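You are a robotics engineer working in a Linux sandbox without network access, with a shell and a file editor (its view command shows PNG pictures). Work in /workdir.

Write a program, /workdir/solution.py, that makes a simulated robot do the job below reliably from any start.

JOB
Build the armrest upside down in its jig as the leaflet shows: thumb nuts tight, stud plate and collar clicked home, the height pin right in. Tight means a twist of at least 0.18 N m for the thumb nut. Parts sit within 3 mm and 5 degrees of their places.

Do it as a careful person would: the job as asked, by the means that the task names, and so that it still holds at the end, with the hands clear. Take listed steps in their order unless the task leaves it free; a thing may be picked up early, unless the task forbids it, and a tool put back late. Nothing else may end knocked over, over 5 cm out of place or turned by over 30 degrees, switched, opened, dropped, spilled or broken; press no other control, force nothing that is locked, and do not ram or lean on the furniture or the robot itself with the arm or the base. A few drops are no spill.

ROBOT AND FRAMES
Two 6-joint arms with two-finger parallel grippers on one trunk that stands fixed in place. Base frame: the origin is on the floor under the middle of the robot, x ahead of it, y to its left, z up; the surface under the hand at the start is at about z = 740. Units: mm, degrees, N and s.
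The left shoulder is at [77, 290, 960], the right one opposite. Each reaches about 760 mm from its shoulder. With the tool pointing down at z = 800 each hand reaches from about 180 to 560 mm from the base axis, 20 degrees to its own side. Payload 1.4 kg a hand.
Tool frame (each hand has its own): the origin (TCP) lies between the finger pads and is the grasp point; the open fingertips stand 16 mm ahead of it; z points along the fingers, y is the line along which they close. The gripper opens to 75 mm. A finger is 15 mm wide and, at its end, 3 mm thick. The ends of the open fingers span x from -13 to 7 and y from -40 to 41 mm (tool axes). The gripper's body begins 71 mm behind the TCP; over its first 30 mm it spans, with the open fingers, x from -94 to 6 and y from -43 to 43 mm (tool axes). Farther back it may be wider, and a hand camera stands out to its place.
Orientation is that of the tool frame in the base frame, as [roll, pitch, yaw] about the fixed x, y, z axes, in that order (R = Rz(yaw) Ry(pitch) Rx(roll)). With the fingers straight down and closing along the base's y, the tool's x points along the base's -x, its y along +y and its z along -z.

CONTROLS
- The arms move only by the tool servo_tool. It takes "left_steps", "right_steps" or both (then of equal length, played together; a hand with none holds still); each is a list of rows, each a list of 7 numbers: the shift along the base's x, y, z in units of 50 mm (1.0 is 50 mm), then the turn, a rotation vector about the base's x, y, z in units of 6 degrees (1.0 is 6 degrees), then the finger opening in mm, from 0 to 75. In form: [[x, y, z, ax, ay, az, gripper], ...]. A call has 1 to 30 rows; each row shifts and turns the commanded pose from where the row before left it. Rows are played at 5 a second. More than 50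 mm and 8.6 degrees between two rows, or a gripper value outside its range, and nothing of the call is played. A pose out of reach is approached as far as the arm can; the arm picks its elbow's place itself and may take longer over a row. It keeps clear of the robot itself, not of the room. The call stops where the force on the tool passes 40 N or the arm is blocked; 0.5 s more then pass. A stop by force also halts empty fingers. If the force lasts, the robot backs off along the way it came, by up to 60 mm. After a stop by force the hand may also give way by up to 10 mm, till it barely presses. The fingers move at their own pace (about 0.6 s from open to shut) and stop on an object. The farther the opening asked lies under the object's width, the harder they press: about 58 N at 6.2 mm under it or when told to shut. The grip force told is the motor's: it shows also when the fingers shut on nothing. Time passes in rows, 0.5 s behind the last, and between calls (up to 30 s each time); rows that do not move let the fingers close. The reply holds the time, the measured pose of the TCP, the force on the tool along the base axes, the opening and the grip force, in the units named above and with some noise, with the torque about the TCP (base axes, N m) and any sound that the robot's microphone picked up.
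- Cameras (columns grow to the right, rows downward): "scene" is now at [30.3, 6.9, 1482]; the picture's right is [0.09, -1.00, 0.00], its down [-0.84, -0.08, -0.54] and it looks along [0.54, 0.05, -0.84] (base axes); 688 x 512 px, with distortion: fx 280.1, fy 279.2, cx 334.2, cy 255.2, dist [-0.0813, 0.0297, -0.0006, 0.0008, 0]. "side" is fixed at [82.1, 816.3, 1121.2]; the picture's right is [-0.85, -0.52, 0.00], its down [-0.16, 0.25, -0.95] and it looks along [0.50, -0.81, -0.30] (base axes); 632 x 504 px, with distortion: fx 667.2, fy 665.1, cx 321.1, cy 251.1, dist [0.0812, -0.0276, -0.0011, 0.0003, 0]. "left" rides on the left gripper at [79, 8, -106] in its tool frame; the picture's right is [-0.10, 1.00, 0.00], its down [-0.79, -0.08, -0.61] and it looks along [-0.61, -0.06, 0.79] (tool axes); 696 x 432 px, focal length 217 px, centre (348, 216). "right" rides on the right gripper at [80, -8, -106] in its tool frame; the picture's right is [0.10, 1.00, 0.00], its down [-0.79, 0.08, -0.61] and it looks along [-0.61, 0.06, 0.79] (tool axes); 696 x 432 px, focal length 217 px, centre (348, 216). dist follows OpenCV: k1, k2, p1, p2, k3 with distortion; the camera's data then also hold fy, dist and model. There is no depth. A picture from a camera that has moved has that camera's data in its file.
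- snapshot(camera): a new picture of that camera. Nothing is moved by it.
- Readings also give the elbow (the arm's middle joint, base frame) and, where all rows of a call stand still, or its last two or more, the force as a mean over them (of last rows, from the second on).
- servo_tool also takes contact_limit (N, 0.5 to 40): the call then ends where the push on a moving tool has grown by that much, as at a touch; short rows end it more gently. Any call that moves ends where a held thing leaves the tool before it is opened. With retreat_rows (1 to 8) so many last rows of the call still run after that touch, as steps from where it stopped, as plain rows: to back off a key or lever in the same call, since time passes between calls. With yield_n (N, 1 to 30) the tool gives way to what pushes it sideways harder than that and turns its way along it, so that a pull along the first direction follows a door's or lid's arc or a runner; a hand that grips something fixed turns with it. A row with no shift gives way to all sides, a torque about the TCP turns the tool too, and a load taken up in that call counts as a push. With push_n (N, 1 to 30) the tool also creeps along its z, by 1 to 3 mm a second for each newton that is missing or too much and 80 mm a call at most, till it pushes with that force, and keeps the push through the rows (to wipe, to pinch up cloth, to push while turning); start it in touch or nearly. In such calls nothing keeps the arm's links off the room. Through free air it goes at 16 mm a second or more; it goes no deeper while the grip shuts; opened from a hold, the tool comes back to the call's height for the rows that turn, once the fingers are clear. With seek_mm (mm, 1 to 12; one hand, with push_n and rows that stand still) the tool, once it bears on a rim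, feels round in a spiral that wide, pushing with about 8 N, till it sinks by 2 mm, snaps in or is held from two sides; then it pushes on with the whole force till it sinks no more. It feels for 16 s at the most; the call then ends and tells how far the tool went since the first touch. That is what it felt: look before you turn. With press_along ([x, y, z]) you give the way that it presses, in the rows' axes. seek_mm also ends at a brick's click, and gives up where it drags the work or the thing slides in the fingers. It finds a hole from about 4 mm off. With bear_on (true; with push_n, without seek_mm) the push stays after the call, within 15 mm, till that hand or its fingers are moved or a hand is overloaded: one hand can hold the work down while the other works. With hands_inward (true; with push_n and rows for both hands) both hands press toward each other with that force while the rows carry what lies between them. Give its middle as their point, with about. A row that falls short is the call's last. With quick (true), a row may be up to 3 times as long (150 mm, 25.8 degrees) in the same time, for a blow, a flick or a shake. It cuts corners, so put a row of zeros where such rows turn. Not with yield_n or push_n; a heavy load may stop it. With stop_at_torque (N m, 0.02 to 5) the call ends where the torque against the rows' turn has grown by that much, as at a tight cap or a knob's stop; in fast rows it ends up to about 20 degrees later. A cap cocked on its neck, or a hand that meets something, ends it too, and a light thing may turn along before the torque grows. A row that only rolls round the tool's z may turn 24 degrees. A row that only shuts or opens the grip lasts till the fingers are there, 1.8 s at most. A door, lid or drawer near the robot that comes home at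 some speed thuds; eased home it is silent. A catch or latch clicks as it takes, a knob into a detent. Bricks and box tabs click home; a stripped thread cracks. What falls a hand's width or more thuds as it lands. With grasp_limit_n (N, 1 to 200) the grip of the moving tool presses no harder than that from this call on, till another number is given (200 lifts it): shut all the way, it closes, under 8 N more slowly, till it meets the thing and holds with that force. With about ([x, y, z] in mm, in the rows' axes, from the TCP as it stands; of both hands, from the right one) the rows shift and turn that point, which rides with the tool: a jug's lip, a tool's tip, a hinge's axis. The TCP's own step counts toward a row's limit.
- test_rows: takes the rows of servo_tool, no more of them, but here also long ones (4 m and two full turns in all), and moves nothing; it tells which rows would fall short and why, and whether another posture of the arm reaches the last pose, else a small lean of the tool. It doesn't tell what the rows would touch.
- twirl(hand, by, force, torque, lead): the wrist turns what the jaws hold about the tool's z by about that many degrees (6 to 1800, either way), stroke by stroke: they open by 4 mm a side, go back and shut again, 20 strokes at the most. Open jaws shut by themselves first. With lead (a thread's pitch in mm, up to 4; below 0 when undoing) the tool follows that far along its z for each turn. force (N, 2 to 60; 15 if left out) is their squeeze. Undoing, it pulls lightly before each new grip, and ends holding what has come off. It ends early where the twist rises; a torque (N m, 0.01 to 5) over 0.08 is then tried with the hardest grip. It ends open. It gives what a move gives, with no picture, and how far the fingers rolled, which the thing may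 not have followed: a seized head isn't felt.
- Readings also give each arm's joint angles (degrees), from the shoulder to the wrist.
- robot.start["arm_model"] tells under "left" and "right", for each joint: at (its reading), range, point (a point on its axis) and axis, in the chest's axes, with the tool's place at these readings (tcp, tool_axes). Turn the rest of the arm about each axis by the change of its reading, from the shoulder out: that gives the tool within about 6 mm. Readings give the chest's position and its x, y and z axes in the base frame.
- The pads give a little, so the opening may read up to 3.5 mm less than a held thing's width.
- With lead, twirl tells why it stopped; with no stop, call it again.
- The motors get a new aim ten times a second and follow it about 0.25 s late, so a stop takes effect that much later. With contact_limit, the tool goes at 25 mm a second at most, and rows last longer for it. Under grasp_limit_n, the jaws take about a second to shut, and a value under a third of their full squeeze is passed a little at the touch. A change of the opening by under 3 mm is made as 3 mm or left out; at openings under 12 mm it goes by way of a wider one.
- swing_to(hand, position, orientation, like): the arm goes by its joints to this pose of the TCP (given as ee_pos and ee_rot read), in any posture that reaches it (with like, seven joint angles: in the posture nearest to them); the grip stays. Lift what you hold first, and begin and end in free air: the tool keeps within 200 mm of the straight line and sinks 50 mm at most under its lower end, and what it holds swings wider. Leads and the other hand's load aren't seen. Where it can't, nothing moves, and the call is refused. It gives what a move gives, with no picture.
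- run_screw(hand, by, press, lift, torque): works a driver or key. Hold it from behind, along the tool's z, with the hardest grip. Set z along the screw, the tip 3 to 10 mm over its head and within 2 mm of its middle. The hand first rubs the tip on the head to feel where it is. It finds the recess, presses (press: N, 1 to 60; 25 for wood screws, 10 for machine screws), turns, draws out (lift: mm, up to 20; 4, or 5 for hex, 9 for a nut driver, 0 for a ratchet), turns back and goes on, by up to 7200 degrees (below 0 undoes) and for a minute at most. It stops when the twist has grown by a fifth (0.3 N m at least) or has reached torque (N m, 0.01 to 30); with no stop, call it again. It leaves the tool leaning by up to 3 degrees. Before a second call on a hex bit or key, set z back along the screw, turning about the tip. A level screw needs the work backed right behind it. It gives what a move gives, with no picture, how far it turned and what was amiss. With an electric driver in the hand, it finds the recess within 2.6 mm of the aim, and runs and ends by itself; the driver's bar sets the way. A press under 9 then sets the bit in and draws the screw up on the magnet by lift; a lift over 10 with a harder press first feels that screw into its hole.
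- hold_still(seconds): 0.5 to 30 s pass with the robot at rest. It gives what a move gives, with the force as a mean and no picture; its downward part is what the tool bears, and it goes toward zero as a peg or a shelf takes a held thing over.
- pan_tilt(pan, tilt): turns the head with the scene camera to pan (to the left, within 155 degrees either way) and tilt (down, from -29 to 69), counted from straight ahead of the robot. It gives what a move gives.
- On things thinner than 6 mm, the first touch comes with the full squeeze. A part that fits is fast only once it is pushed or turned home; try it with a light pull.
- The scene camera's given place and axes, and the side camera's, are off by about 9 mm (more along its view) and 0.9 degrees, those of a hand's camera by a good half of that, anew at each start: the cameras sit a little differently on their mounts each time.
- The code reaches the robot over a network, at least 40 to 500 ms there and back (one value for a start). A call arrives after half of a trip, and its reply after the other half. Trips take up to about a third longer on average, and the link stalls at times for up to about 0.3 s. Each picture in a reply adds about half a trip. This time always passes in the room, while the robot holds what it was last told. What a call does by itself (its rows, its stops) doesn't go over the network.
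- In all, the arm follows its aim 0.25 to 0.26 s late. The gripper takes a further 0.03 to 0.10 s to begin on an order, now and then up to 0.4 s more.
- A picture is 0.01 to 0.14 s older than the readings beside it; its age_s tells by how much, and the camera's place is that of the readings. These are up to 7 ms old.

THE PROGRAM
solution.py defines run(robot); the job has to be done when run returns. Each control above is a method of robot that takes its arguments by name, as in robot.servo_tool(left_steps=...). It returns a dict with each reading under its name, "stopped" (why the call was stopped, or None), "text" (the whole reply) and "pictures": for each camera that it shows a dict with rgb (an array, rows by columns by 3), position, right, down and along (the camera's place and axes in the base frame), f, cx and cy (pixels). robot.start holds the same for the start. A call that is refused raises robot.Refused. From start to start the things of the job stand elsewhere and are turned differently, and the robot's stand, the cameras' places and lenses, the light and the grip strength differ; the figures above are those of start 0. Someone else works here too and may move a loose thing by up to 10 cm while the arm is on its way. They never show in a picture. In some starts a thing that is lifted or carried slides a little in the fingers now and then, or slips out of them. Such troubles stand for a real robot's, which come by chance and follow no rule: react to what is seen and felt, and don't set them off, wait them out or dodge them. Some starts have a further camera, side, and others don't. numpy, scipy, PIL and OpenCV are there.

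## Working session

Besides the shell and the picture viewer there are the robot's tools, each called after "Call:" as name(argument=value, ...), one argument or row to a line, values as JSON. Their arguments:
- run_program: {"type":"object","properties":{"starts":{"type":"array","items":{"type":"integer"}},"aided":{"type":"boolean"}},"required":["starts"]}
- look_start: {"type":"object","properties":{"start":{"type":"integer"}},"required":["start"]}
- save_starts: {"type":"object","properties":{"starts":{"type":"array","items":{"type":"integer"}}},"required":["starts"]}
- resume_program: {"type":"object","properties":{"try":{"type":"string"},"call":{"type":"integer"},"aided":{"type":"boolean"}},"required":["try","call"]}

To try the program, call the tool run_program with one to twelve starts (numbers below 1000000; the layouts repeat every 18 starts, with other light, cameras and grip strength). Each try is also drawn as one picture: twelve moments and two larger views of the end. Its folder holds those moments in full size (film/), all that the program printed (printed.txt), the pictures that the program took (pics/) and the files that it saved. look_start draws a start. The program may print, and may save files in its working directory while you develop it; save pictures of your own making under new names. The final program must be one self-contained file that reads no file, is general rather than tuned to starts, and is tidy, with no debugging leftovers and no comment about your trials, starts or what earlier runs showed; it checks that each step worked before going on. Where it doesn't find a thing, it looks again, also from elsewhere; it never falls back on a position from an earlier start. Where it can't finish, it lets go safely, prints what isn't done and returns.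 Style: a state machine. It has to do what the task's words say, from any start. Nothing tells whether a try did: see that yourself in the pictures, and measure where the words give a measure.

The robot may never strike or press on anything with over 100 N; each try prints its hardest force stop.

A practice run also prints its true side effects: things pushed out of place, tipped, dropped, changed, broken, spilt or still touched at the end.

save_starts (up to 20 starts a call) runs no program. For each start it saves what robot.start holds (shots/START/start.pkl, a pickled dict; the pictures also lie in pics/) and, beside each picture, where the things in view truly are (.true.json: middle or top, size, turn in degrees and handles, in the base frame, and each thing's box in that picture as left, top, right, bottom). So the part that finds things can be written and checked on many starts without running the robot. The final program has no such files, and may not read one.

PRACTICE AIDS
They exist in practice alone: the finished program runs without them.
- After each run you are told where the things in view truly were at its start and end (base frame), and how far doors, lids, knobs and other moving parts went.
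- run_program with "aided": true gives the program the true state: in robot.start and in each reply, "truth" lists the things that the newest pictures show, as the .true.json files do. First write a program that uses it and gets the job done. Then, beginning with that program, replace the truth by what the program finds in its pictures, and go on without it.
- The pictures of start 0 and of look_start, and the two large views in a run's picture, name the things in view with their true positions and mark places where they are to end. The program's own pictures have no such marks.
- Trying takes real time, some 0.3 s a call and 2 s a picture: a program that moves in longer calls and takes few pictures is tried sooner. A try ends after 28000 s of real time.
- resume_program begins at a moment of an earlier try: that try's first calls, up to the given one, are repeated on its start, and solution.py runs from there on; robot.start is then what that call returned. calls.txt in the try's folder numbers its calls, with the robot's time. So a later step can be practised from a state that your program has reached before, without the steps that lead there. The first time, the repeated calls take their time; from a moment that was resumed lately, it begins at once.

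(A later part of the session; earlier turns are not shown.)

```bash
cd /workdir && cat src/80_job.py
```

```text
# ---------------------------------------------------------------- the job

SEARCH_ORDER = [COLUMN, PAD, PLATE, STRIP, NUT, PIN, LINER, COLLAR, BRACKET, SPACER]


class Job:
    """The state machine: each state is a method that returns the next one."""

    PATIENCE = 14  # picks, searches and troubles allowed for one seat
    WORTH_CLEARING = 24

    def __init__(self, robot):
        self.robot = robot
        self.arms = [Arm(robot, side) for side in SIDES]
        self.arms[0].other, self.arms[1].other = self.arms[::-1]
        self.dice = np.random.default_rng(2)
        self.seats = armrest()
        self.world = self.seat = self.plan = self.arm = self.offers = self.grasp = self.insertion = self.failed = None
        self.efforts = self.misses = self.presses = 0

    def run(self, state):
        while state:
            try:
                state = state()
            except (Trouble, self.robot.Refused) as trouble:
                print(trouble)
                log('TROUBLE', trouble)
                if isinstance(trouble, Missing):
                    trouble.part.lose()
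                self.efforts += 1
                self.misses += state == self.pick and not isinstance(trouble, (Missing, Dropped))
                self.failed = state
                state = self.recover if self.efforts < self.PATIENCE else self.give_up
            checkpoint(self, state)

    # ------------------------------------------------ finding things

    def locate(self):
        """Finds the bench with the head's camera, and where the hand cameras sit."""
        for arm in self.arms:
            arm.swing([arm.HOME[arm.side]])
        for pan, tilt in ((None, None), (0, 55), (-25, 55), (25, 55)):
            if pan is not None:
                self.robot.pan_tilt(pan=pan, tilt=tilt)
            world = find_bench(self.robot.snapshot(camera="scene")["pictures"]["scene"])
            if world:
                break
        else:
            raise Trouble("the jig is not to be seen")
        for arm in self.arms:
            arm.world = world
            if not arm.find_mount() and not arm.find_mount():
                raise Trouble(f"the {arm.side} camera does not show the fingers")
        self.world = world
        return self.search

    def search(self):
        """Looks for the parts whose places are not known: near where they last were, else all over the bench."""
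        world = self.world
        for wide in (False, True, True):
            lost = sorted((part for part in world.parts if not part.body), key=lambda part: SEARCH_ORDER.index(part.kind))
            traces = [trace for part in lost for trace in part.traces]
            if not lost or not (wide or traces):
                continue
            spots = open_ground(world)
            if not wide:
                spots = spots[np.linalg.norm(spots[:, None, :2] - np.array(traces)[:, :2, 3], axis=2).min(1) < 135]
            height = min(115, 15 + 2 * max(part.kind.shape.radius for part in lost))
            for arm in self.arms:
                rise(arm, height + 45)
                if arm.order < 60:
                    arm.grip(75)
            world.doubt(spots, height)
            try:
                views = survey(self.arms, spots, most=18 if wide else 6, distances=(200, 330) if wide else (170, 280))
            finally:
                world.unknown = []
            near = np.linalg.norm(spots[:, :2], axis=1).min() < 60
            finder = Finder(views, spots, self.dice, [seat.top for seat in self.seats[:4] if seat.part and near])
            for part in lost:
                hints = [seat.pose for seat in self.seats if seat.kind is part.kind and not seat.part]
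                finder.find(part, 6.5 if wide else 5.5, hints + [part.kind.levelled(trace) for trace in part.traces])
                part.traces = []
        return self.choose

    # ------------------------------------------------ the next part

    def choose(self):
        """Takes up the next seat of the leaflet and plans how to fill it."""
        seat = next((seat for seat in self.seats if not seat.part), None)
        if seat is not self.seat:
            self.seat, self.efforts, self.misses, self.presses = seat, 0, 0, 0
        if not seat:
            return self.review
        self.efforts += 1
        if self.efforts >= self.PATIENCE:
            return self.give_up
        parts = [part for part in self.world.lying() if part.kind is seat.kind and not part.seated]
        if not parts or any(part.traces for part in self.world.parts):
            return self.search
        for part in parts:
            if seat.holds(part.pose, seat.travel - 3) and self.presses < 3:
                self.plan = Plan(self.world, self.arms, part, seat)
                self.arm = self.arm or self.arms[0]
                return self.confirm
        self.offers = sorted((pick for part in parts for pick in Plan(self.world, self.arms, part, seat).picks()),
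                             key=lambda pick: pick.cost)
        hindered = not self.offers or self.offers[0].cost > self.WORTH_CLEARING or self.in_the_way(self.offers[0].plan.part)
        return self.clear if hindered else self.pick

    def in_the_way(self, part):
        """A loose part that lies on this one, or where this one has to go."""
        load, seat = Probe.of_shape(part.kind.shape), self.seat
        lifted, entering = along(Z, np.arange(4, 41, 4), part.pose), along(seat.out, np.arange(0, seat.travel + 13, 4), seat.pose)
        for other in self.world.lying([part]):
            if not other.seated and (load.clearance(lifted, [other.body]).min() < -1 or load.clearance(entering, [other.body]).min() < 8):
                return other
        return None

    def clear(self):
        """Plans to move away what hinders the next part most."""
        world, seat = self.world, self.seat
        parts = [part for part in world.lying() if part.kind is seat.kind and not part.seated]
        part = self.offers[0].plan.part if self.offers else parts[self.efforts % len(parts)]
        least = self.offers[0].cost - 6 if self.offers else np.inf
        blocker = self.in_the_way(part)
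        for other in () if blocker else world.lying([part]):
            if not other.seated and other.kind.shape.height(carry(inv(other.pose), [part.middle, seat.pose[:3, 3]]), 200).min() < 70 + part.kind.shape.radius:
                body, other.body = other.body, None
                cost = min([np.inf] + [pick.cost for pick in Plan(world, self.arms, part, seat).picks()])
                other.body = body
                if cost < least:
                    least, blocker = cost, other
        if blocker:
            around = Body(Shape([prism(circle(part.kind.shape.radius + 30, *part.middle[:2], 8), 0, 60)], step=100), [])
            self.offers = Plan(world, self.arms, blocker, keep_off=[around]).picks() or self.offers
            log('blocker', blocker.kind.name)
        if not self.offers:
            raise Trouble(f"no way to take the {seat.kind.name}")
        return self.pick

    def pick(self):
        self.plan, cost, self.arm, self.grasp, tool = self.offers[min(self.misses, len(self.offers) - 1)]
        log('pick cost', cost)
        self.arm.other.go_home()
        take(self.arm, self.plan.part, self.grasp, tool)
        lift(self.arm)
        return self.deliver

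    def deliver(self):
        """Carries the held part to its seat, if the hand can get there as it now holds it."""
        arm = self.arm
        for grasp in (Grasps([inv(arm.hold.pose)], self.grasp.widths, [0], [0]), self.grasp):
            costs, poses = self.plan.seating(arm, grasp)
            if np.isfinite(costs.min()) and apart(arm.held.kind.twin(arm.hold.pose, inv(grasp.poses[0])), inv(grasp.poses[0]))[1] < 6:
                if arm.held.kind is NUT:
                    first = Tightening.strokes(arm, self.seat, grasp, self.seat.shorts[0])[0]
                    poses = [along(Z, self.seat.shorts[0], self.seat.pose) @ frame(rot(Z, first[0]))]
                    costs = np.zeros(1)
                self.insertion = Insertion(arm, self.seat, poses[costs.argmin()])
                self.insertion.approach()
                return self.thread if arm.held.kind is NUT else self.insert
        return self.lay

    def lay(self):
        """Lays the held part where it can be taken better, or where it is out of the way."""
        arm, plan, part = self.arm, self.plan, self.arm.held
        grasp = Grasps([inv(arm.hold.pose)], self.grasp.widths, [0], [0])
        costs, leans = plan.laying(arm, grasp)
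        bodies = self.world.obstacles([part])
        for k in np.argsort(costs, axis=None)[:min(np.isfinite(costs).sum(), 60)]:
            rest, stand, _ = np.unravel_index(k, costs.shape)
            pose = plan.places.stands[stand] @ leans[rest, 0]
            poses = along(Z, np.array([1.0, 20]), pose)
            if np.isfinite(holding(arm, poses, grasp, bodies)).all():
                try:
                    way = arm.route(arm.aim(poses[1] @ grasp.poses[0])[1])
                except Trouble:
                    continue
                log('lay', costs.ravel()[k], to_twist(pose))
                arm.swing(way)
                lay_down(arm, pose, -plan.places.rests[rest, 2, :3])
                return self.choose
        raise Trouble(f"no place to lay the {part.kind.name} down")

    # ------------------------------------------------ putting it in

    def insert(self):
        arm, insertion = self.arm, self.insertion
        for _ in range(4):
            if insertion.enter():
                break
            arm.press(-self.seat.out, 1, 1)
        else:
            raise Trouble(f"the {self.seat.kind.name} does not find its seat")
        insertion.sink()
        let_go(arm)
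        self.presses = 0
        return self.confirm

    def thread(self):
        return None

    def confirm(self):
        """Looks whether the part sits in its place; it may need a push, or lie beside it."""
        arm, seat, part = self.arm, self.seat, self.plan.part
        views = []
        for _ in range(2):
            views += filter(None, [inspect(arm, part, views) if views else arm.look()])
            poses = [part.pose] + list(along(seat.out, np.arange(0, max(seat.lack(part.pose), 0) + 4, 3), part.kind.twin(seat.pose, part.pose)))
            share = find_among(views, part, poses, lambda pose: spread(1.2, 1.2))
            log('confirm', part.kind.name, round(share, 2), to_twist(inv(seat.pose) @ part.kind.twin(part.pose, seat.pose)), true_of(part.kind.name))
            if share > 0.5 and seat.holds(part.pose, 2.2):
                seat.fill(part)
                print(f"the {part.kind.name} is in its place")
                return self.choose
        if share < 0.45:
            raise Missing(part)
        return self.push if seat.holds(part.pose, seat.travel - 3) and self.presses < 3 else self.choose

    def push(self):
        """Presses a part home that stands proud of its seat."""
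        seat, part = self.seat, self.plan.part
        self.presses += 1
        self.arm = poke(self.arms, part, carry(part.pose, part.kind.presses), -seat.out,
                        Insertion.FIRM if seat.snap else 8 * self.presses, seat.lack(part.pose))
        return self.confirm

    def review(self):
        return None

    # ------------------------------------------------ when things go wrong

    def recover(self):
        """Gets the hands clear after a trouble, and looks at what may have caused it."""
        if not self.world:
            return self.locate
        for arm in self.arms:
            if arm.held:
                if self.plan.seat and self.seat.holds(arm.pose @ arm.hold.pose, self.seat.travel + 5):
                    arm.line(along(self.seat.out, self.seat.travel + 12 - self.seat.lack(arm.pose @ arm.hold.pose), arm.pose), pace=6)
                lift(arm)
                return self.deliver if self.failed == self.pick or self.efforts % 2 and self.failed == self.deliver else self.lay
            withdraw(arm)
        if self.arm and self.arm.look():
            check_around(self.arm)
        return self.choose

    def give_up(self):
        """Sets down what is held, takes the hands away and tells what is not done."""
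        for arm in self.arms if self.world else ():
            try:
                if arm.held:
                    arm.press(-Z, 3, 6)
                    let_go(arm)
                withdraw(arm)
                arm.go_home()
            except (Trouble, self.robot.Refused) as trouble:
                print(trouble)
        print("not done:", ", ".join(seat.kind.name for seat in self.seats if not seat.part))


def run(robot):
    job = Job(robot)
    job.run(job.locate)
```

```bash
cd /workdir && cat src/75_skills.py
```

```text
# ---------------------------------------------------------------- what a hand does with a part

def shows_there(view, part):
    """Whether a picture bears out the part's pose: True, False, or None if too little of it would show."""
    shown, share = support([view], part.body)
    if share < 0.5 and shown > 40: log('support', part.kind.name, round(shown), round(share, 2))
    return None if shown < 40 else bool(share > 0.33)


def check_around(arm):
    """Makes sure that the last picture shows the loose parts near the hand where they are thought to be."""
    for part in arm.world.lying([arm.held]) if arm.view.quality else ():
        if not part.seated and np.linalg.norm(part.middle - arm.pose[:3, 3]) < 200:
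            shown, share = support([arm.view], part.body)
            if shown > 70 and share < 0.3 and find_among([arm.view], part, [part.pose], lambda pose: spread(1, 1)) < 0.4:
                raise Missing(part)


def way_back(arm, tool, opening):
    """The direction in which the open hand best leaves a pose, and how far it goes to be clear."""
    hand, best = Probe.of_hand(arm.side, opening), []
    distances = np.arange(5, 101, 5.0)
    for way in unit(np.array([Z - tool[:3, 2], -tool[:3, 2], Z, Z - tool[:3, 2] + 0.7 * tool[:3, 0],
                              -tool[:3, 2] - 0.6 * tool[:3, 0], Z - tool[:3, 2] - 0.7 * X])):
        poses = along(way, distances, tool)
        joints, room = arm.reaches(poses)
        free = np.minimum(hand.clearance(poses, arm.world.obstacles(), 13), arm.link_room(joints, 13))
        count = max(1, min(np.argmin(np.r_[(room > 1.5) & (free > -0.5), False]),
                           np.argmax(np.r_[(free > 12) & (distances > 38), True]) + 1))
        best.append((free[count - 1] / 2 + min(count, 6) + 2 * min(free[:count].min(), 4) - count / 20, way, distances[count - 1]))
    return max(best, key=lambda offer: offer[0])[1:]


def withdraw(arm):
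    """Takes the empty hand away from what it is near."""
    if arm.free_room(arm.joints[None])[0] < arm.MARGIN:
        way, distance = way_back(arm, arm.pose, arm.gap)
        arm.line(along(way, distance, arm.pose), pace=10)


def rise(arm, height):
    """Raises the hand towards a height, as far as it freely goes."""
    distances = np.arange(10, height - arm.pose[2, 3] + 10, 10)
    offers = [(0, None)]
    for way in (Z, Z - 0.5 * X, Z - X) if len(distances) else ():
        poses = along(way, distances, arm.pose)
        joints, room = arm.reaches(poses)
        count = np.argmin(np.r_[(room > 2) & (arm.free_room(joints) > 5), False])
        offers.append((count, poses[count - 1]))
    count, pose = max(offers, key=lambda offer: offer[0])
    if count:
        arm.line(pose, pace=20)


def widest(arm, tool, width, but):
    """The opening that leaves most room both to the part and to what stands around it."""
    openings = np.minimum(width + np.array([6, 8, 11, 14, 18]), 75)
    rooms = [min(Probe.of_hand(arm.side, opening).clearance(tool[None], arm.world.obstacles(but), 10)[0], (opening - width) / 2)
             + 0.01 * opening for opening in openings]
    return openings[np.argmax(rooms)]


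def steer(arm, goal, loose, within, tries=3):
    """Looks and corrects until the tool is at a goal that depends on what is seen."""
    for attempt in range(tries):
        arm.arrive(goal(), within, 2)
        view = arm.look(loose)
        if arm.held:
            follow_hold(arm)
        for part in loose[:1] if view else ():
            if not part.seated and shows_there(view, part) is False:
                raise Missing(part)
        distance, angle = apart(arm.pose, goal())
        log('steer', to_twist(inv(goal()) @ arm.pose))
        if view and max(distance, 1.5 * angle) < within:
            break


def take(arm, part, grasp, tool):
    """Grips a part that lies free and measures how it sits in the fingers."""
    width, kind, planned = grasp.widths[0], part.kind, part.pose
    opening = widest(arm, tool, width, [part])
    way, distance = way_back(arm, tool, opening)
    log('take', kind.name, arm.side, 'open', opening, 'way', way, distance, 'grasp', to_twist(grasp.poses[0]), 'skew', grasp.skews[0])
    arm.grip(opening)
    arm.travel(arm.aim(along(way, distance, tool))[1])

    def goal(height):
        return lambda: along(way, height, kind.twin(part.pose, planned) @ inv(planned) @ tool)

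    part.node.cov = part.node.cov + upright_spread(planned, 2, 0.05, 0.05, 2)
    steer(arm, goal(distance), [part], 6.0, 1)
    check_around(arm)
    if distance > 25:
        steer(arm, goal(18), [part], 2.0, 2)
    steer(arm, goal(4), [part], 1.5, 2)
    arm.arrive(goal(0)(), 0.8, 2)
    log('at', to_twist(inv(goal(0)()) @ arm.pose))
    arm.grip(0)
    if not (-14 if grasp.skews[0] else -6) < arm.gap - width < 3:
        arm.grip(opening)
        raise Missing(part)
    level = grasp.skews[0] < 4
    part.node.pose = arm.pose @ centred(kind, inv(arm.pose) @ part.pose, width)
    part.node.cov = part.node.cov + upright_spread(part.pose, 1.0, 0.05 if level else 1.0, 0.05 if level else 3.0, 1.0)
    view = arm.look([part])
    hold = inv(view.chain[0].pose if view else arm.pose) @ part.pose
    arm.held, arm.hold, arm.pinch = part, Node(hold), arm.gap
    arm.shown = hold_in_picture(arm, hold)
    log('hold', to_twist(inv(grasp.poses[0]) @ inv(kind.twin(hold, inv(grasp.poses[0])))), 'bias', to_twist(inv(hold) @ arm.shown))


def lift(arm):
    """Raises the held part until it is clear of its neighbours."""
    heights = np.arange(15, 71, 5.0)
    joints, room = arm.reaches(along(Z, heights, arm.pose))
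    enough = (room < 3) | (arm.free_room(joints) > arm.MARGIN + 8)
    if arm.line(along(Z, heights[np.argmax(enough | (heights == 70))], arm.pose), pace=8):
        raise Trouble(f"the {arm.held.kind.name} does not come up")
    arm.look()
    follow_hold(arm)


def centred(kind, hold, width):
    """The hold with the part midway between the fingers."""
    half = skin(kind.shape, inv(hold)[None], np.array([width / 2 + 8])).max((1, 2))
    return shift(y=(half[1] - half[0]) / 2) @ hold if np.isfinite(half).all() else hold


def hold_in_picture(arm, start):
    """Where the last picture shows the held part: near a pose, or farther off if that fits clearly better."""
    (near, near_share), (far, far_share) = arm.hold_seen(start, 1.0, 2.0), arm.hold_seen(start, 5.0, 8.0)
    log('   shares', round(near_share, 2), round(far_share, 2), to_twist(inv(start) @ near), to_twist(inv(start) @ far))
    return far if far_share > near_share + 0.06 else near


def follow_hold(arm):
    """Compares the held part with how it last showed, and takes over any change."""
    shown = hold_in_picture(arm, arm.shown)
    moved = [arm.lens.pixels(carry(inv(arm.mount.pose) @ pose, arm.held.kind.shape.cloud)) for pose in (arm.shown, shown)]
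    change = np.sqrt(np.mean((moved[1] - moved[0])[arm.lens.inside(moved[0])] ** 2) * 2)
    if change > 0.9:
        log('SLIP', change)
        arm.hold = Node(shown @ inv(arm.shown) @ arm.hold.pose)
        arm.shown = shown


def let_go(arm):
    """Opens the fingers and draws the hand back."""
    part, tool = arm.held, arm.pose
    part.put(tool @ arm.hold.pose, spread(1, 1))
    arm.held = arm.hold = None
    arm.grip(widest(arm, tool, arm.gap + 2, [part]))
    withdraw(arm)


def find_among(views, part, poses, cov):
    """Fits a part from each of some poses and keeps the one that the pictures bear out best; gives its share."""
    results = []
    for pose in poses:
        part.node.pose, part.node.cov = pose, cov(pose)
        fit = Fit(views, [part.node]).settle()
        shown, share = support(views, part.body)
        results.append(((share - 0.3) * np.sqrt(shown), share * (shown > 40), part.pose, fit.cov + spread(0.1, 0.1)))
    _, share, part.node.pose, part.node.cov = max(results, key=lambda result: result[0])
    return share


def lay_down(arm, pose, down):
    """Sets the held part on the bench at a pose and sees where it has come to lie."""
    part = arm.held

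    def goal(height):
        return lambda: along(Z, height, pose) @ inv(arm.hold.pose)

    steer(arm, goal(20), [], 5.0, 1)
    steer(arm, goal(4), [], 2.0, 2)
    arm.press(-Z, 2, 1.6)
    arm.look(pressed=True)
    follow_hold(arm)
    let_go(arm)
    view = arm.look()
    poses = [part.kind.tipped(part.pose, down), part.kind.levelled(part.pose)]
    poses += [along(way, 5, pose) for pose in poses for way in (X, Y, -X, -Y)]
    share = find_among([view], part, poses, lambda pose: upright_spread(pose, 4, 0.1, 0.1, 6)) if view else 0
    log('laid', round(share, 2), to_twist(part.pose), true_of(part.kind.name))
    if share < 0.55:
        raise Missing(part)


def fingertip_poses(arm, points, way, lean, count=4000):
    """Random poses of the shut hand, leaning from a direction, whose foremost corner is at one of some points."""
    uniform = arm.dice.uniform
    turns = (turn_onto(Z, way) @ rot(Z, uniform(0, 360, count)) @ rot(X, lean * uniform(0, 1, count) ** 0.7)
             @ rot(Z, uniform(0, 360, count)))
    tips = carry(frame(turns), grid((-6, 7), (-3, 3), TIP))
    ahead = tips @ way
    weights = unit(np.exp(ahead - ahead.max(1, keepdims=True))) ** 2
    corner = np.sum(weights[..., None] * tips, 1)
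    corner += np.outer(ahead.max(1) - corner @ way, way)
    return frame(turns, points[arm.dice.integers(len(points), size=count)] - corner)


def poke(arms, part, points, way, newtons, travel):
    """Pushes a part along a direction with shut fingertips; returns the arm that did it."""
    offers = []
    for arm in arms:
        tools = fingertip_poses(arm, points, way, 60 if abs(way[2]) > 0.5 else 88)
        costs, joints = strain(arm, tools)
        costs += (angle_between(tools[:, :3, 2], way) / 35) ** 2 + strain(arm, along(way, -25, tools))[0] / 2
        some = np.argsort(costs)[:min(200, np.isfinite(costs).sum())]
        hand, others = Probe.of_hand(arm.side, 0), arm.world.obstacles([part])
        room = np.min([hand.clearance(along(way, travel, tools[some]), others, 8), arm.link_room(joints[some], 8, alone=True),
                       2 * hand.clearance(along(way, -4, tools[some]), [part.body], 4) - 4], 0)
        offers += [(cost, arm, tool) for cost, tool in zip(costs[some] + cramped(room), tools[some]) if np.isfinite(cost)]
    if not offers:
        raise Trouble(f"no way to push the {part.kind.name}")
    _, arm, tool = min(offers, key=lambda offer: offer[0])
    log('poke', arm.side, to_twist(tool))
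    if arm.other.order > 0:
        arm.other.go_home()
    withdraw(arm)
    arm.grip(0)
    arm.travel(arm.aim(along(way, -25, tool))[1])
    steer(arm, lambda: along(way, -25, tool), [], 5.0, 1)
    steer(arm, lambda: along(way, -4, tool), [], 1.5, 2)
    arm.press(way, min(newtons, 6), 1.6 + travel / 12)
    arm.press(way, newtons, 2.6)
    arm.press(way, 1, 1.2)
    arm.line(along(way, -25, arm.pose), pace=8)
    arm.grip(30)
    return arm


class Insertion:
    """Brings the held part to its seat and works it in."""

    GENTLE, FIRM = 5.0, 27.0

    def __init__(self, arm, seat, release):
        self.arm, self.seat = arm, seat
        self.short = seat.lack(release)
        self.turn = inv(seat.pose) @ along(seat.out, -self.short, release)

    def goal(self, height):
        return lambda: along(self.seat.out, height, self.seat.pose @ self.turn) @ inv(self.arm.hold.pose)

    def lack(self):
        """How far the part still has to go, by a new picture."""
        arm = self.arm
        arm.look(pressed=True)
        follow_hold(arm)
        pose = arm.view.chain[0].pose @ arm.hold.pose
        log('lack', to_twist(inv(self.seat.pose) @ self.seat.kind.twin(pose, self.seat.pose)), true_of(self.seat.kind.name))
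        return self.seat.lack(pose)

    def approach(self):
        ahead = self.goal(self.seat.travel + 12)
        self.arm.travel(self.arm.aim(ahead())[1])
        steer(self.arm, ahead, self.seat.guides, 5.0, 1)

    def enter(self):
        """Lines the part up and gets it past the rim; tells whether that worked."""
        arm, seat = self.arm, self.seat
        steer(arm, self.goal(seat.travel + 2.5), self.seat.guides, 0.8, 5)
        stroke = min(seat.travel - max(self.short, seat.snap), 8)
        arm.line(self.goal(seat.travel - stroke - 2)(), pace=3)
        if self.lack() < seat.travel - min(stroke / 2, 3):
            return True
        arm.press(-seat.out, self.GENTLE + 3, 1, seek_mm=3)
        return self.lack() < seat.travel - min(stroke / 2, 3)

    def sink(self):
        """Brings the part the rest of the way; gives what it still lacks."""
        arm, seat = self.arm, self.seat
        if self.short > seat.snap:
            arm.line(self.goal(self.short)(), pace=4)
            return self.lack() - self.short
        arm.press(-seat.out, self.GENTLE, 1.4 + seat.travel / 14)
        lack = self.lack()
        if seat.snap or lack > 2.5:
            arm.press(-seat.out, self.FIRM if seat.snap else 2.5 * self.GENTLE, 2.4)
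            lack = self.lack()
        arm.press(-seat.out, 1, 1.6)
        return lack


class Tightening:
    """Runs a nut down its stud, stroke by stroke."""

    def __init__(self, arm, seat):
        self.arm, self.seat = arm, seat

    @staticmethod
    def strokes(arm, seat, grasps, lack):
        """For each grasp the spins (degrees) at which its longest clockwise stroke begins and ends, and its cost."""
        step = 360 / len(NUT.symmetries)
        poses = along(Z, lack, seat.pose) @ NUT.symmetries
        costs = holding(arm, poses, grasps, arm.world.obstacles([seat.part, arm.held]))
        free = np.tile(costs < 3.5, (2, 1))
        runs = np.zeros(free.shape, int)
        for k in range(len(free)):
            runs[k] = (runs[k - 1] + 1) * free[k]
        first, count = runs.argmax(0), np.minimum(runs.max(0), 15)
        return step * first, step * (first - count + 1)

    def tool(self, spin, lack, grasp):
        return along(Z, lack, self.seat.pose) @ frame(rot(Z, spin)) @ grasp

    def turn(self, start, end, lack, grasp, **options):
        """Turns the hand about the stud; gives why it stopped and how far it got."""
        arm = self.arm
        spins = np.linspace(start, end, int(abs(end - start) / 8) + 2)
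        before = arm.pose
        stopped = arm.play(steps_between(arm.aim(self.tool(spins, lack, grasp))[0]), **options)
        return stopped, -to_twist(arm.pose @ inv(before))[5]
```

```bash
cd /workdir && cat src/50_arm.py src/68_seats.py
```

```text
# ---------------------------------------------------------------- one arm with its camera

class Trouble(Exception):
    """Something went otherwise than planned; the step is to be looked at anew."""


class Missing(Trouble):
    """A part is not where it was thought to be."""

    def __init__(self, part):
        super().__init__(f"the {part.kind.name} is not where it was")
        self.part = part


class Dropped(Trouble):
    """The held part has left the fingers."""

    def __init__(self, arm):
        super().__init__(f"the {arm.held.kind.name} has slipped out of the fingers")
        arm.held.body = None
        arm.held.lose(*(arm.pose @ inv(arm.read) @ straight(arm.before, arm.read, np.linspace(1, 0, 5)) @ arm.hold.pose))
        arm.held = arm.hold = None


class Calibration:
    """Learns from pictures of the bench how the true pose of a tool differs from its reading."""

    SWAYS = [(30.0, np.inf, 1.2, 0.25), (8.0, 4.0, 0.5, 0.12)]  # reach in joint degrees and in pictures, mm, degrees
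    JITTER = spread(0.2, 0.05)
    PLAY = np.array([0.14, 0.05, 0.03, 0.03, 0.02, 0.02])

    def __init__(self, side):
        self.side = side
        self.joints, self.rows, self.misses, self.noises, self.times = [], [], [], [], []
        self.weights = np.zeros(self.features(np.zeros(6), np.zeros(6)).shape[1])
        self.count = 0

    def features(self, joints, slack):
        """Twists of the tool for one standard deviation of each cause: the stand, zero points, flex, play, mount."""
        pose, slopes = tool_pose(self.side, joints), joint_slopes(self.side, joints)
        back = np.swapaxes(pose[..., :3, :3], -1, -2)
        axes = np.broadcast_to(np.eye(3), back.shape)
        load = np.einsum("...k,...kj->...j", pose[..., 2, :3], slopes[..., :3, :]) / [9, 8, 6, 4, 3, 3]
        return np.concatenate([
            np.concatenate([back, 0 * back], -2) * [9, 9, 3],
            twist_of_turns(pose, np.array([500, 0, TABLE_HEIGHT]), axes) * [0.2, 0.2, 1.0],
            slopes * [0.6, 1.3, 1.3, 2.3, 1.5, 2.5],
            slopes * load[..., None, :] * 0.8,
            slopes * slack[..., None, :] * 0.05,
            np.broadcast_to(np.sqrt(spread(1.0, 0.35)), slopes.shape)], -1)

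    def sway(self, joints, time):
        """Covariance of the unexplained rest with that of each sample (..., samples, 6)."""
        far = np.sum(((joints[..., None, :] - np.array(self.joints)) * [1, 1, 1, 0.7, 0.7, 0.4]) ** 2, -1)
        age = np.abs(np.asarray(time)[..., None] - np.array(self.times))
        return sum(np.exp(-0.5 * far / reach ** 2 - age / memory)[..., None] * np.diag(spread(mm, degrees))
                   for reach, memory, mm, degrees in self.SWAYS)

    def play(self, joints, slack):
        return (joint_slopes(self.side, joints) @ (slack * self.PLAY)[..., None])[..., 0]

    def learn(self, joints, slack, miss, noise):
        samples = self.joints, self.rows, self.misses, self.noises, self.times
        new = joints, self.features(joints, slack), miss - self.play(joints, slack), noise + self.JITTER, self.count
        for kept, value in zip(samples, new):
            kept.append(value)
            if len(kept) > 70:
                del kept[12]
        self.count += 1
        n, rows = len(self.joints), np.vstack(self.rows)
        cov = np.einsum("ijk,kl->ikjl", self.sway(np.array(self.joints), self.times), np.eye(6))
        cov[np.arange(n), :, np.arange(n)] += self.noises
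        self.info = np.linalg.inv(cov.reshape(6 * n, 6 * n) + rows @ rows.T)
        self.pulls = (self.info @ np.concatenate(self.misses)).reshape(n, 6)
        self.weights = rows.T @ self.pulls.ravel()

    def miss(self, joints, slack):
        """The twist from the read pose to the true one."""
        miss = self.features(joints, slack) @ self.weights + self.play(joints, slack)
        return miss + np.sum(self.sway(joints, self.count - 0.5) * self.pulls, -2) if self.joints else miss

    def doubt(self, joints, slack):
        row = self.features(joints, slack)
        cov = row @ row.T + self.JITTER + sum(spread(mm, degrees) for _, _, mm, degrees in self.SWAYS)
        if self.joints:
            shared = row @ np.vstack(self.rows).T + np.hstack([np.diag(s) for s in self.sway(joints, self.count - 0.5)])
            cov = cov - shared @ self.info @ shared.T
        return cov


def steps_between(poses):
    """Shifts and turns (base axes) that lead from each pose to the next."""
    turns = Rotation.from_matrix(poses[1:, :3, :3] @ np.swapaxes(poses[:-1, :3, :3], 1, 2))
    return np.c_[np.diff(poses[:, :3, 3], axis=0), turns.as_rotvec(degrees=True)]


def straight(start, end, shares):
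    """Poses along the straight way between two poses."""
    return start @ from_twist(np.asarray(shares)[:, None] * to_twist(inv(start) @ end))


def eased(count):
    """Shares of a way for so many rows, with a gentle start and end."""
    weights = np.minimum(np.minimum(np.arange(1, count + 1), np.arange(count, 0, -1)), 2.5)
    return np.r_[0, np.cumsum(weights)] / weights.sum()


class Arm:
    """Moves one arm to true poses in the bench frame, and looks with its camera."""

    HOME = {"left": np.array([25, -5, 112, 73, 0, 0.0]), "right": np.array([-5, -15, 115, 73, 0, 0.0])}
    MARGIN = 11.0

    def __init__(self, robot, side):
        self.robot, self.side = robot, side
        self.world = self.other = None
        self.calibration = Calibration(side)
        self.dice = np.random.default_rng(1)
        self.mount = self.given_mount = None
        self.held = self.hold = self.view = None
        self.order, self.pinch, self.clicks = 75.0, 0.0, 0
        self.slack, self.joints = np.zeros(6), joints_of(side, robot.start)
        self.note(robot.start)
        self.before = self.read

    # ------------------------------------------------ readings

    def note(self, reply):
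        self.reply = reply
        self.gap = reply[self.side + "_finger_gap"]
        self.note_pose(pose_of(self.side, reply))

    def note_pose(self, read):
        self.read = read
        self.note_joints(solve_joints(self.side, read)[0])

    def note_joints(self, joints):
        """The links lag behind the motors by the play of the gears."""
        self.slack = np.clip(self.slack - (joints - self.joints) / 0.15, -1, 1)
        self.joints = joints

    @property
    def pose(self):
        return self.world.base @ self.read @ from_twist(self.calibration.miss(self.joints, self.slack))

    def pose_at(self, joints):
        return self.world.base @ tool_pose(self.side, joints) @ from_twist(self.calibration.miss(joints, 0 * joints))

    def aim(self, poses):
        """The readings at which the tool is truly at these poses, their joints, and the room to the limits."""
        wanted = inv(self.world.base) @ poses
        joints, room = solve_joints(self.side, wanted)
        for _ in range(2):
            read = wanted @ inv(from_twist(self.calibration.miss(joints, 0 * joints)))
            joints, room = solve_joints(self.side, read)
        return read, joints, room

    def roughly(self, poses):
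        """The readings for many poses, with only the arm's usual miss allowed for."""
        usual = np.array([-SIDES[self.side] * 10, 45, 70, 50, 0, 0.0])
        read = tool_pose(self.side, usual)
        return along(read[:3, :3] @ self.calibration.miss(usual, 0 * usual)[:3], -1, inv(self.world.base) @ poses)

    def reaches(self, poses):
        """Joints and room for many poses; those far out of reach are not worked out exactly."""
        joints, room = solve_joints(self.side, inv(self.world.base) @ poses)
        close = np.flatnonzero(room > -22)
        for first in range(0, len(close), 1000):
            some = close[first:first + 1000]
            _, joints[some], room[some] = self.aim(poses[some])
        return joints, room

    # ------------------------------------------------ room to move

    def balls(self, joints):
        centres, radii = link_balls(self.side, joints)
        hand = carry(tool_pose(self.side, joints), [(-44, 0, -110), (-40, 0, -55), (-5, 0, -10), (80, 0, -115)])
        return carry(self.world.base, np.concatenate([centres, hand], -2)), np.r_[radii, 55, 70, 50, 35]

    def link_room(self, joints, limit=20.0, alone=False):
        """How far the links keep from the bench and the other arm, and the hand from its own arm."""
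        centres, radii = self.balls(joints)
        room = np.full(len(joints), float(limit))
        for body in self.world.obstacles(but=[self.held]):
            height = body.shape.height(carry(inv(body.pose), centres[:, 2:-4]), 70 + limit) - radii[2:-4]
            room = np.minimum(room, height.min(1))
        others, other_radii = self.other.balls(self.HOME[self.other.side] if alone else self.other.joints)
        between = np.linalg.norm(centres[:, :, None] - others, axis=3) - radii[:, None] - other_radii
        own = np.linalg.norm(centres[:, -4:, None] - centres[:, None, :8], axis=3) - radii[-4:, None] - radii[:8]
        return np.minimum(room, np.minimum(between.min((1, 2)) - 10, own.min((1, 2))))

    def free_room(self, joints, limit=20.0):
        """How far arm, hand and load keep from everything at these joints."""
        poses, bodies = self.pose_at(joints), self.world.obstacles(but=[self.held])
        room = np.minimum(self.link_room(joints, limit),
                          Probe.of_hand(self.side, self.gap).clearance(poses, bodies, limit))
        if self.held:
            load = Probe.of_shape(self.held.kind.shape, self.hold.pose)
            centres, radii = self.balls(joints)
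            own = load.height(carry(inv(poses), centres[:, :11]), 70 + limit) - radii[:11]
            room = np.minimum(room, np.minimum(load.clearance(poses, bodies, limit), own.min(1)))
        return room

    def sweep(self, start, end):
        """About how many millimetres the hand and its load move between two sets of joints."""
        return np.linalg.norm((end - start) * [8, 8, 7, 4.5, 3.5, 2.5], axis=-1)

    def route(self, goal):
        """Joints through which the arm gets to a goal without coming near anything."""
        start = self.joints
        ends = np.minimum(self.free_room(np.array([start, goal])), self.MARGIN) - 0.5

        def free(a, b):
            joints = np.linspace(a, b, int(self.sweep(a, b) / 12) + 2)
            need = np.minimum(ends[0] + 0.08 * self.sweep(start, joints), ends[1] + 0.08 * self.sweep(goal, joints))
            need = np.minimum(need, self.MARGIN)
            return all((self.free_room(joints[k::3], self.MARGIN) >= need[k::3]).all() for k in range(min(3, len(joints))))

        if free(start, goal):
            return [goal]
        trees = [[start]], [[goal]]
        for attempt in range(50):
            share = np.clip(self.dice.uniform(-0.3, 1.3, (12, 1)), 0, 1)
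            vias = start + share * (goal - start) + self.dice.uniform(0.3, 1.6, (12, 1)) * [0, -8, 0, 4, 0, 0]
            vias += self.dice.normal(size=(12, 6)) * [5, 8, 10, 10, 10, 15] * self.dice.uniform(0, 0.6 + attempt / 10, (12, 1))
            vias = np.clip(vias, JOINT_RANGE[:, 0] + [6, 6, 28, 3, 12, 3], JOINT_RANGE[:, 1] - [6, 6, 15, 3, 12, 3])
            vias = vias[self.free_room(vias) > self.MARGIN + 3]
            for via in sorted(vias, key=lambda via: self.sweep(start, via) + self.sweep(via, goal))[:4]:
                joined = []
                for tree in trees:
                    nearest = min(tree, key=lambda way: self.sweep(way[-1], via))
                    way = next((way + [via] for way in (tree[0], nearest)[:len(tree)] if free(way[-1], via)), None)
                    if way:
                        tree.append(way)
                        joined.append(way)
                if len(joined) == 2:
                    return joined[0][1:] + joined[1][-2::-1]
        raise Trouble(f"the {self.side} arm finds no free way")

    # ------------------------------------------------ moves

    def play(self, steps, **options):
        """Plays shifts and turns (base axes, mm and degrees); tells why they were stopped, if they were."""
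        rows = np.c_[np.asarray(steps, float) / [50, 50, 50, 6, 6, 6], np.full(len(steps), self.order)].tolist()
        for first in range(0, len(rows), 30):
            self.before = self.read
            self.note(self.robot.servo_tool(**{self.side + "_steps": rows[first:first + 30]}, **options))
            self.clicks += "snap" in self.reply["text"] or "click" in self.reply["text"]
            if self.held and self.order == 0 and self.gap < 0.5 * self.pinch:
                raise Dropped(self)
            if self.reply["stopped"]:
                break
        return self.reply["stopped"]

    def press(self, way, newtons, seconds, **options):
        """Creeps in a direction of the bench frame until the tool pushes with a force."""
        way = self.world.base[:3, :3].T @ way
        return self.play(np.zeros((int(5 * seconds), 6)), push_n=newtons, press_along=way.tolist(), **options)

    def swing(self, way):
        """Moves through some sets of joints."""
        corners = np.array([self.joints] + list(way))
        lengths = np.r_[0, np.cumsum(self.sweep(corners[:-1], corners[1:]) + 1e-6)]
        most = np.array([36, 8.0] if self.held is None else [28, 7.0])
        for count in range(1, 400):
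            joints = np.array([np.interp(eased(count) * lengths[-1], lengths, column) for column in corners.T]).T
            steps = steps_between(tool_pose(self.side, joints))
            if (np.linalg.norm(steps.reshape(-1, 2, 3), axis=2) < most).all():
                break
        slack = self.slack
        stopped = self.play(steps)
        if stopped:
            raise Trouble(f"the {self.side} arm was stopped on its way: {stopped}")
        reached = self.joints
        self.slack, self.joints = slack, joints[0]
        for passed in joints[1:]:
            self.note_joints(passed)
        self.joints = reached
        if apart(self.read, tool_pose(self.side, corners[-1]))[0] > 25:
            raise Trouble(f"the {self.side} arm fell short")

    def travel(self, goal):
        self.swing(self.route(goal))

    def go_home(self):
        if self.sweep(self.joints, self.HOME[self.side]) > 40:
            self.travel(self.HOME[self.side])

    def line(self, pose, pace=15.0, gain=1.0, **options):
        """Moves straight to a true pose, by at most so many millimetres a row."""
        wanted = inv(self.world.base) @ pose
        joints = self.joints
        slack = self.slack
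        for _ in range(3):
            read = wanted @ inv(from_twist(self.calibration.miss(joints, slack)))
            joints, room = solve_joints(self.side, read)
            slack = np.clip(self.slack - (joints - self.joints) / 0.15, -1, 1)
        if room < -3:
            raise Trouble(f"the {self.side} arm does not reach that far")
        distance, angle = apart(self.read, read)
        count = int(max(distance / pace, angle / min(pace / 2, 6))) + 1
        return self.play(steps_between(straight(self.read, read, gain * eased(count + (count > 2)))), **options)

    def arrive(self, pose, within=1.5, tries=4, pace=15.0):
        """Moves straight to a pose and makes up for what friction and sag hold back."""
        for attempt in range(tries):
            distance, angle = apart(self.pose, pose)
            if max(distance, 1.5 * angle) < within:
                break
            stopped = self.line(pose, pace, gain=1.0 if distance > 3 else 0.75)
            if stopped:
                raise Trouble(f"the {self.side} hand was stopped: {stopped}")

    def grip(self, opening, **options):
        self.order = float(np.clip(opening, 0, 75))
        self.play(np.zeros((1, 6)), **options)

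    # ------------------------------------------------ the camera

    def snapshot(self):
        return self.robot.snapshot(camera=self.side)["pictures"][self.side]

    def hand_bodies(self, tool, trust=0.0):
        return ([Body(FINGERS[sign], [tool, Node(shift(y=sign * self.gap / 2))], trust, 0.9 * (trust == 0)) for sign in (1, -1)]
                + [Body(PALM_SHAPE, [tool], 0, 1)])

    def find_mount(self):
        """Finds from the fingers' outlines where the camera truly sits on the hand."""
        tool, views = Node(np.eye(4)), []
        mount = Node(None, spread(4.5, 0.3))
        for opening in (30, 75):
            self.grip(opening)
            self.play(np.zeros((2, 6)))
            picture = self.snapshot()
            views.append(View(picture, [tool, mount], self.hand_bodies(tool, trust=1.0)))
        mount.pose = self.given_mount = inv(self.read) @ camera_pose(picture)
        fit = Fit(views, [mount])
        fit.capture(30)
        fit.capture(8)
        fit.settle()
        self.mount = Node(mount.pose)
        self.lens = views[0]
        return min(support([view], finger)[1] for view in views for finger in view.bodies[:2]) > 0.4

    def look(self, loose=(), pressed=False):
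        """Takes a picture, places the hand and the loose parts by it, and returns it if the bench fits."""
        picture = self.snapshot()
        self.note_pose(camera_pose(picture) @ inv(self.given_mount))
        start, doubt = self.pose, self.calibration.doubt(self.joints, self.slack) + pressed * spread(2, 0.5)
        tool = Node(start)
        bodies = [body for body in self.world.in_sight() if not self.held or body is not self.held.body]
        view = View(picture, [tool, self.mount], bodies + self.hand_bodies(tool) + self.other.as_seen())
        if self.held:
            self.held.body = Body(self.held.kind.shape, [tool, self.hold], trust=0, blur=1)
            view.bodies.append(self.held.body)
        nodes = [part.node for part in loose]
        before = [node.pose for node in nodes]
        for widen in (1.5, 5.0):
            tool.pose, tool.cov = start, doubt * widen ** 2
            for node, pose in zip(nodes, before):
                node.pose = pose
            fit = Fit([view], [tool] + nodes)
            Fit([view.without(loose)], [tool]).capture(int(np.clip(3.5 * np.sqrt(np.trace(tool.cov)), 6, 44)))
            for node in nodes:
                if np.trace(node.cov) > 1.5:
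                    Fit([view], [node]).capture(int(np.clip(2.5 * np.sqrt(np.trace(node.cov)), 6, 30)))
            fit.settle()
            counts = np.array([support([view], body) for body in view.bodies if body.trust])
            view.quality = counts[:, 0] @ counts[:, 1] / max(counts[:, 0].sum(), 1)
            if view.quality > 0.42 and counts[:, 0].sum() > 400:
                break
        else:
            for node, pose in zip(nodes, before):
                node.pose = pose
            tool.pose, view.quality = start, 0
        self.view = view
        if not view.quality:
            return None
        for node in nodes:
            node.cov = fit.cov_of(node) + upright_spread(node.pose, 0.2, 0.02, 0.02, 0.2)
        tool.cov = fit.cov_of(tool)
        if not pressed:
            self.calibration.learn(self.joints, self.slack, to_twist(inv(self.world.base @ self.read) @ tool.pose), tool.cov)
        return view

    def hold_seen(self, start, mm, degrees):
        """Where the last picture shows the held part, searched from a pose; with the share of edges that fit."""
        view, node = copy.copy(self.view), Node(start, slip_spread(start, mm, degrees))
        body = Body(self.held.kind.shape, [view.chain[0], node])
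        view.bodies = [other for other in view.bodies if other is not self.held.body] + [body]
        fit = Fit([view], [node])
        if mm > 1.5:
            fit.capture(int(min(4 * mm, 36)))
        fit.settle()
        return node.pose, support([view], body)[1]

    def as_seen(self):
        """The hand as a thing in the way of the other camera."""
        return [Body(BODY_ROOM[self.side], [Node(self.pose)], 0, 25)]

    def shows(self, cameras, points):
        """How well cameras (n) would show points (m): pixels a millimetre, 0 behind the hand or outside."""
        mask = np.ones(self.lens.size[::-1], np.uint8)
        for body in self.hand_bodies(Node(np.eye(4))) + ([Body(self.held.kind.shape, [self.hold])] if self.held else []):
            for solid in body.shape.solids:
                corners = self.lens.pixels(carry(inv(self.mount.pose) @ body.pose, solid.points))
                cv2.fillConvexPoly(mask, cv2.convexHull(np.clip(corners, -3000, 3000).astype(np.int32)), 0)
        mask = cv2.erode(mask, np.ones((17, 17)), borderValue=0)
        seen = carry(inv(cameras), points)
        pixels = np.clip(self.lens.pixels(seen), 0, self.lens.size - 1).astype(int)
        return mask[pixels[..., 1], pixels[..., 0]] * (seen[..., 2] > 30) * self.lens.focal[0] / np.linalg.norm(seen, axis=-1)

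    def viewpoints(self, targets, distances, count=5000):
        """Random free joints from which the camera looks down on one of the targets, with the camera's poses."""
        uniform = self.dice.uniform
        ray = unit(np.c_[uniform(-0.7, 0.7, count), uniform(-0.7, -0.15, count), np.ones(count)])
        across = unit(np.cross(Y, ray))
        sight = rot(Z, uniform(0, 360, count)) @ rot(Y, 180 - np.degrees(np.arccos(uniform(0.5, 1, count))))
        turn = sight @ rot(Z, uniform(0, 360, count)) @ np.stack([across, np.cross(ray, across), ray], 1)
        cameras = frame(turn, targets[self.dice.integers(len(targets), size=count)] - sight[..., 2] * uniform(*distances, (count, 1)))
        joints, room = self.reaches(cameras @ inv(self.mount.pose))
        easy = (room > 7) & (np.abs(joints[:, 4]) < 70) & (joints[:, 2] < 155) & (joints[:, 3] > -55)
        easy = np.flatnonzero(easy)[:700]
        easy = easy[self.free_room(joints[easy], self.MARGIN + 6) > self.MARGIN + 5]
        return joints[easy], cameras[easy]

    def visit_best(self, joints, worth):
        """Goes to the worthiest of some viewpoints that it finds a way to; tells whether there was one."""
        for k in np.argsort(-worth)[:min(5, np.sum(worth > 0))]:
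            try:
                self.travel(joints[k])
                return True
            except Trouble:
                continue
        return False
# ---------------------------------------------------------------- where the parts belong

ACROSS = rot(Z, 90)


class Seat:
    """The place of one part in the armrest."""

    def __init__(self, kind, pose, mate, travel, shorts=(0,), out=Z, snap=0.0):
        self.kind, self.nominal, self.mate = kind, pose, mate
        self.snap = snap  # the last mm of the way, which take a firm push
        self.travel = travel  # mm from where the part first can touch to its place
        self.shorts = np.array(shorts, float)  # mm short of its place at which the fingers may let go
        self.way_out = np.asarray(out, float)
        self.part = None

    @property
    def drift(self):
        """How far the part that this one mates with lies off its drawn place."""
        if not self.mate or not self.mate.part:
            return np.eye(4)
        return flattened(self.mate.kind.twin(self.mate.part.pose, self.mate.nominal) @ inv(self.mate.nominal))

    @property
    def pose(self):
        return self.drift @ self.nominal

    @property
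    def out(self):
        return self.drift[:3, :3] @ self.way_out

    @property
    def root(self):
        """The pad's seat: all other parts move with the pad."""
        return self.mate.root if self.mate else self

    @property
    def guides(self):
        """The seated parts whose places fix this one."""
        return [seat.part for seat in dict.fromkeys([self.mate, self.root]) if seat and seat is not self]

    def fill(self, part):
        """Takes a part as seated, level and at its drawn height."""
        nominal = self.kind.twin(self.nominal, part.pose)
        pose = flattened(part.pose @ inv(nominal)) @ nominal
        chain = [self.root.part.node] if self.mate else []
        chain.append(Node(inv(chain_pose(chain)) @ pose, upright_spread(pose, 0.5, 0.02, 0.02, 0.4)))
        self.part, part.body, part.seated = part, Body(self.kind.shape, chain), True

    def lack(self, pose):
        """How far the middle of a part at some pose stands short of this seat."""
        middles = carry(np.array([pose, self.pose]), [self.kind.shape.centre])[:, 0]
        return (middles[0] - middles[1]) @ self.out

    def holds(self, pose, lack):
        """Whether a part at some pose is in line with this seat and lacks no more than so much."""
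        inside = along(self.out, -self.lack(pose), pose)
        distance, angle = apart(self.kind.twin(inside, self.pose) @ shift(*self.kind.shape.centre), self.pose @ shift(*self.kind.shape.centre))
        return distance < 2.6 and angle < 4.5 and -3.5 < self.lack(pose) < lack

    @property
    def top(self):
        """The height at which the next part lies on this one."""
        return self.nominal[2, 3] + self.kind.shape.solids[0].points[:, 2].max()

    def ahead(self):
        """Poses from which the part is put in."""
        return along(self.out, self.travel + 12, self.pose) @ self.kind.symmetries

    def releases(self):
        """Poses at which the part may be let go, and what each costs."""
        poses = along(self.out, self.shorts, self.pose)[:, None] @ self.kind.symmetries
        return poses.reshape(-1, 4, 4), np.repeat((self.shorts - self.shorts[0]) / min(self.travel / 3, 15), len(self.kind.symmetries))


def armrest():
    """The seats in the order of the leaflet."""
    pad = Seat(PAD, frame(ACROSS, (0, 0, 12)), None, 16)
    plate = Seat(PLATE, frame(ACROSS, (0, 0, 32)), pad, 6, (0, 2), snap=2.5)
    strip = Seat(STRIP, frame(ACROSS, (0, 0, 48)), plate, 32)
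    column = Seat(COLUMN, frame(ACROSS, (0, 0, 56)), plate, 24)
    spacers = [Seat(SPACER, frame(ACROSS, (0, y, 62)), plate, 18, (0, 3, 6)) for y in (STUD, -STUD)]
    nuts = [Seat(NUT, frame(ACROSS, (0, y, 70)), plate, 10, (8,)) for y in (STUD, -STUD)]
    liners = [Seat(LINER, frame(rot(Z, 90 * sign), (0, 0.4 * sign, 121.4)), column, 30.6, (0, 4)) for sign in (1, -1)]
    collar = Seat(COLLAR, frame(ACROSS, (0, 0, 143.3)), column, 18, snap=2.5)
    bracket = Seat(BRACKET, frame(ACROSS.T, (0, 0, 62)), column, 103.5, (0, 12, 24, 36, 48, 60))
    pin = Seat(PIN, frame(rot(Y, -90), (19.3, 0, 98)), column, 34, (0, 6, 12), out=-X)
    return [pad, plate, strip, column] + spacers + nuts + liners + [collar, bracket, pin]
```

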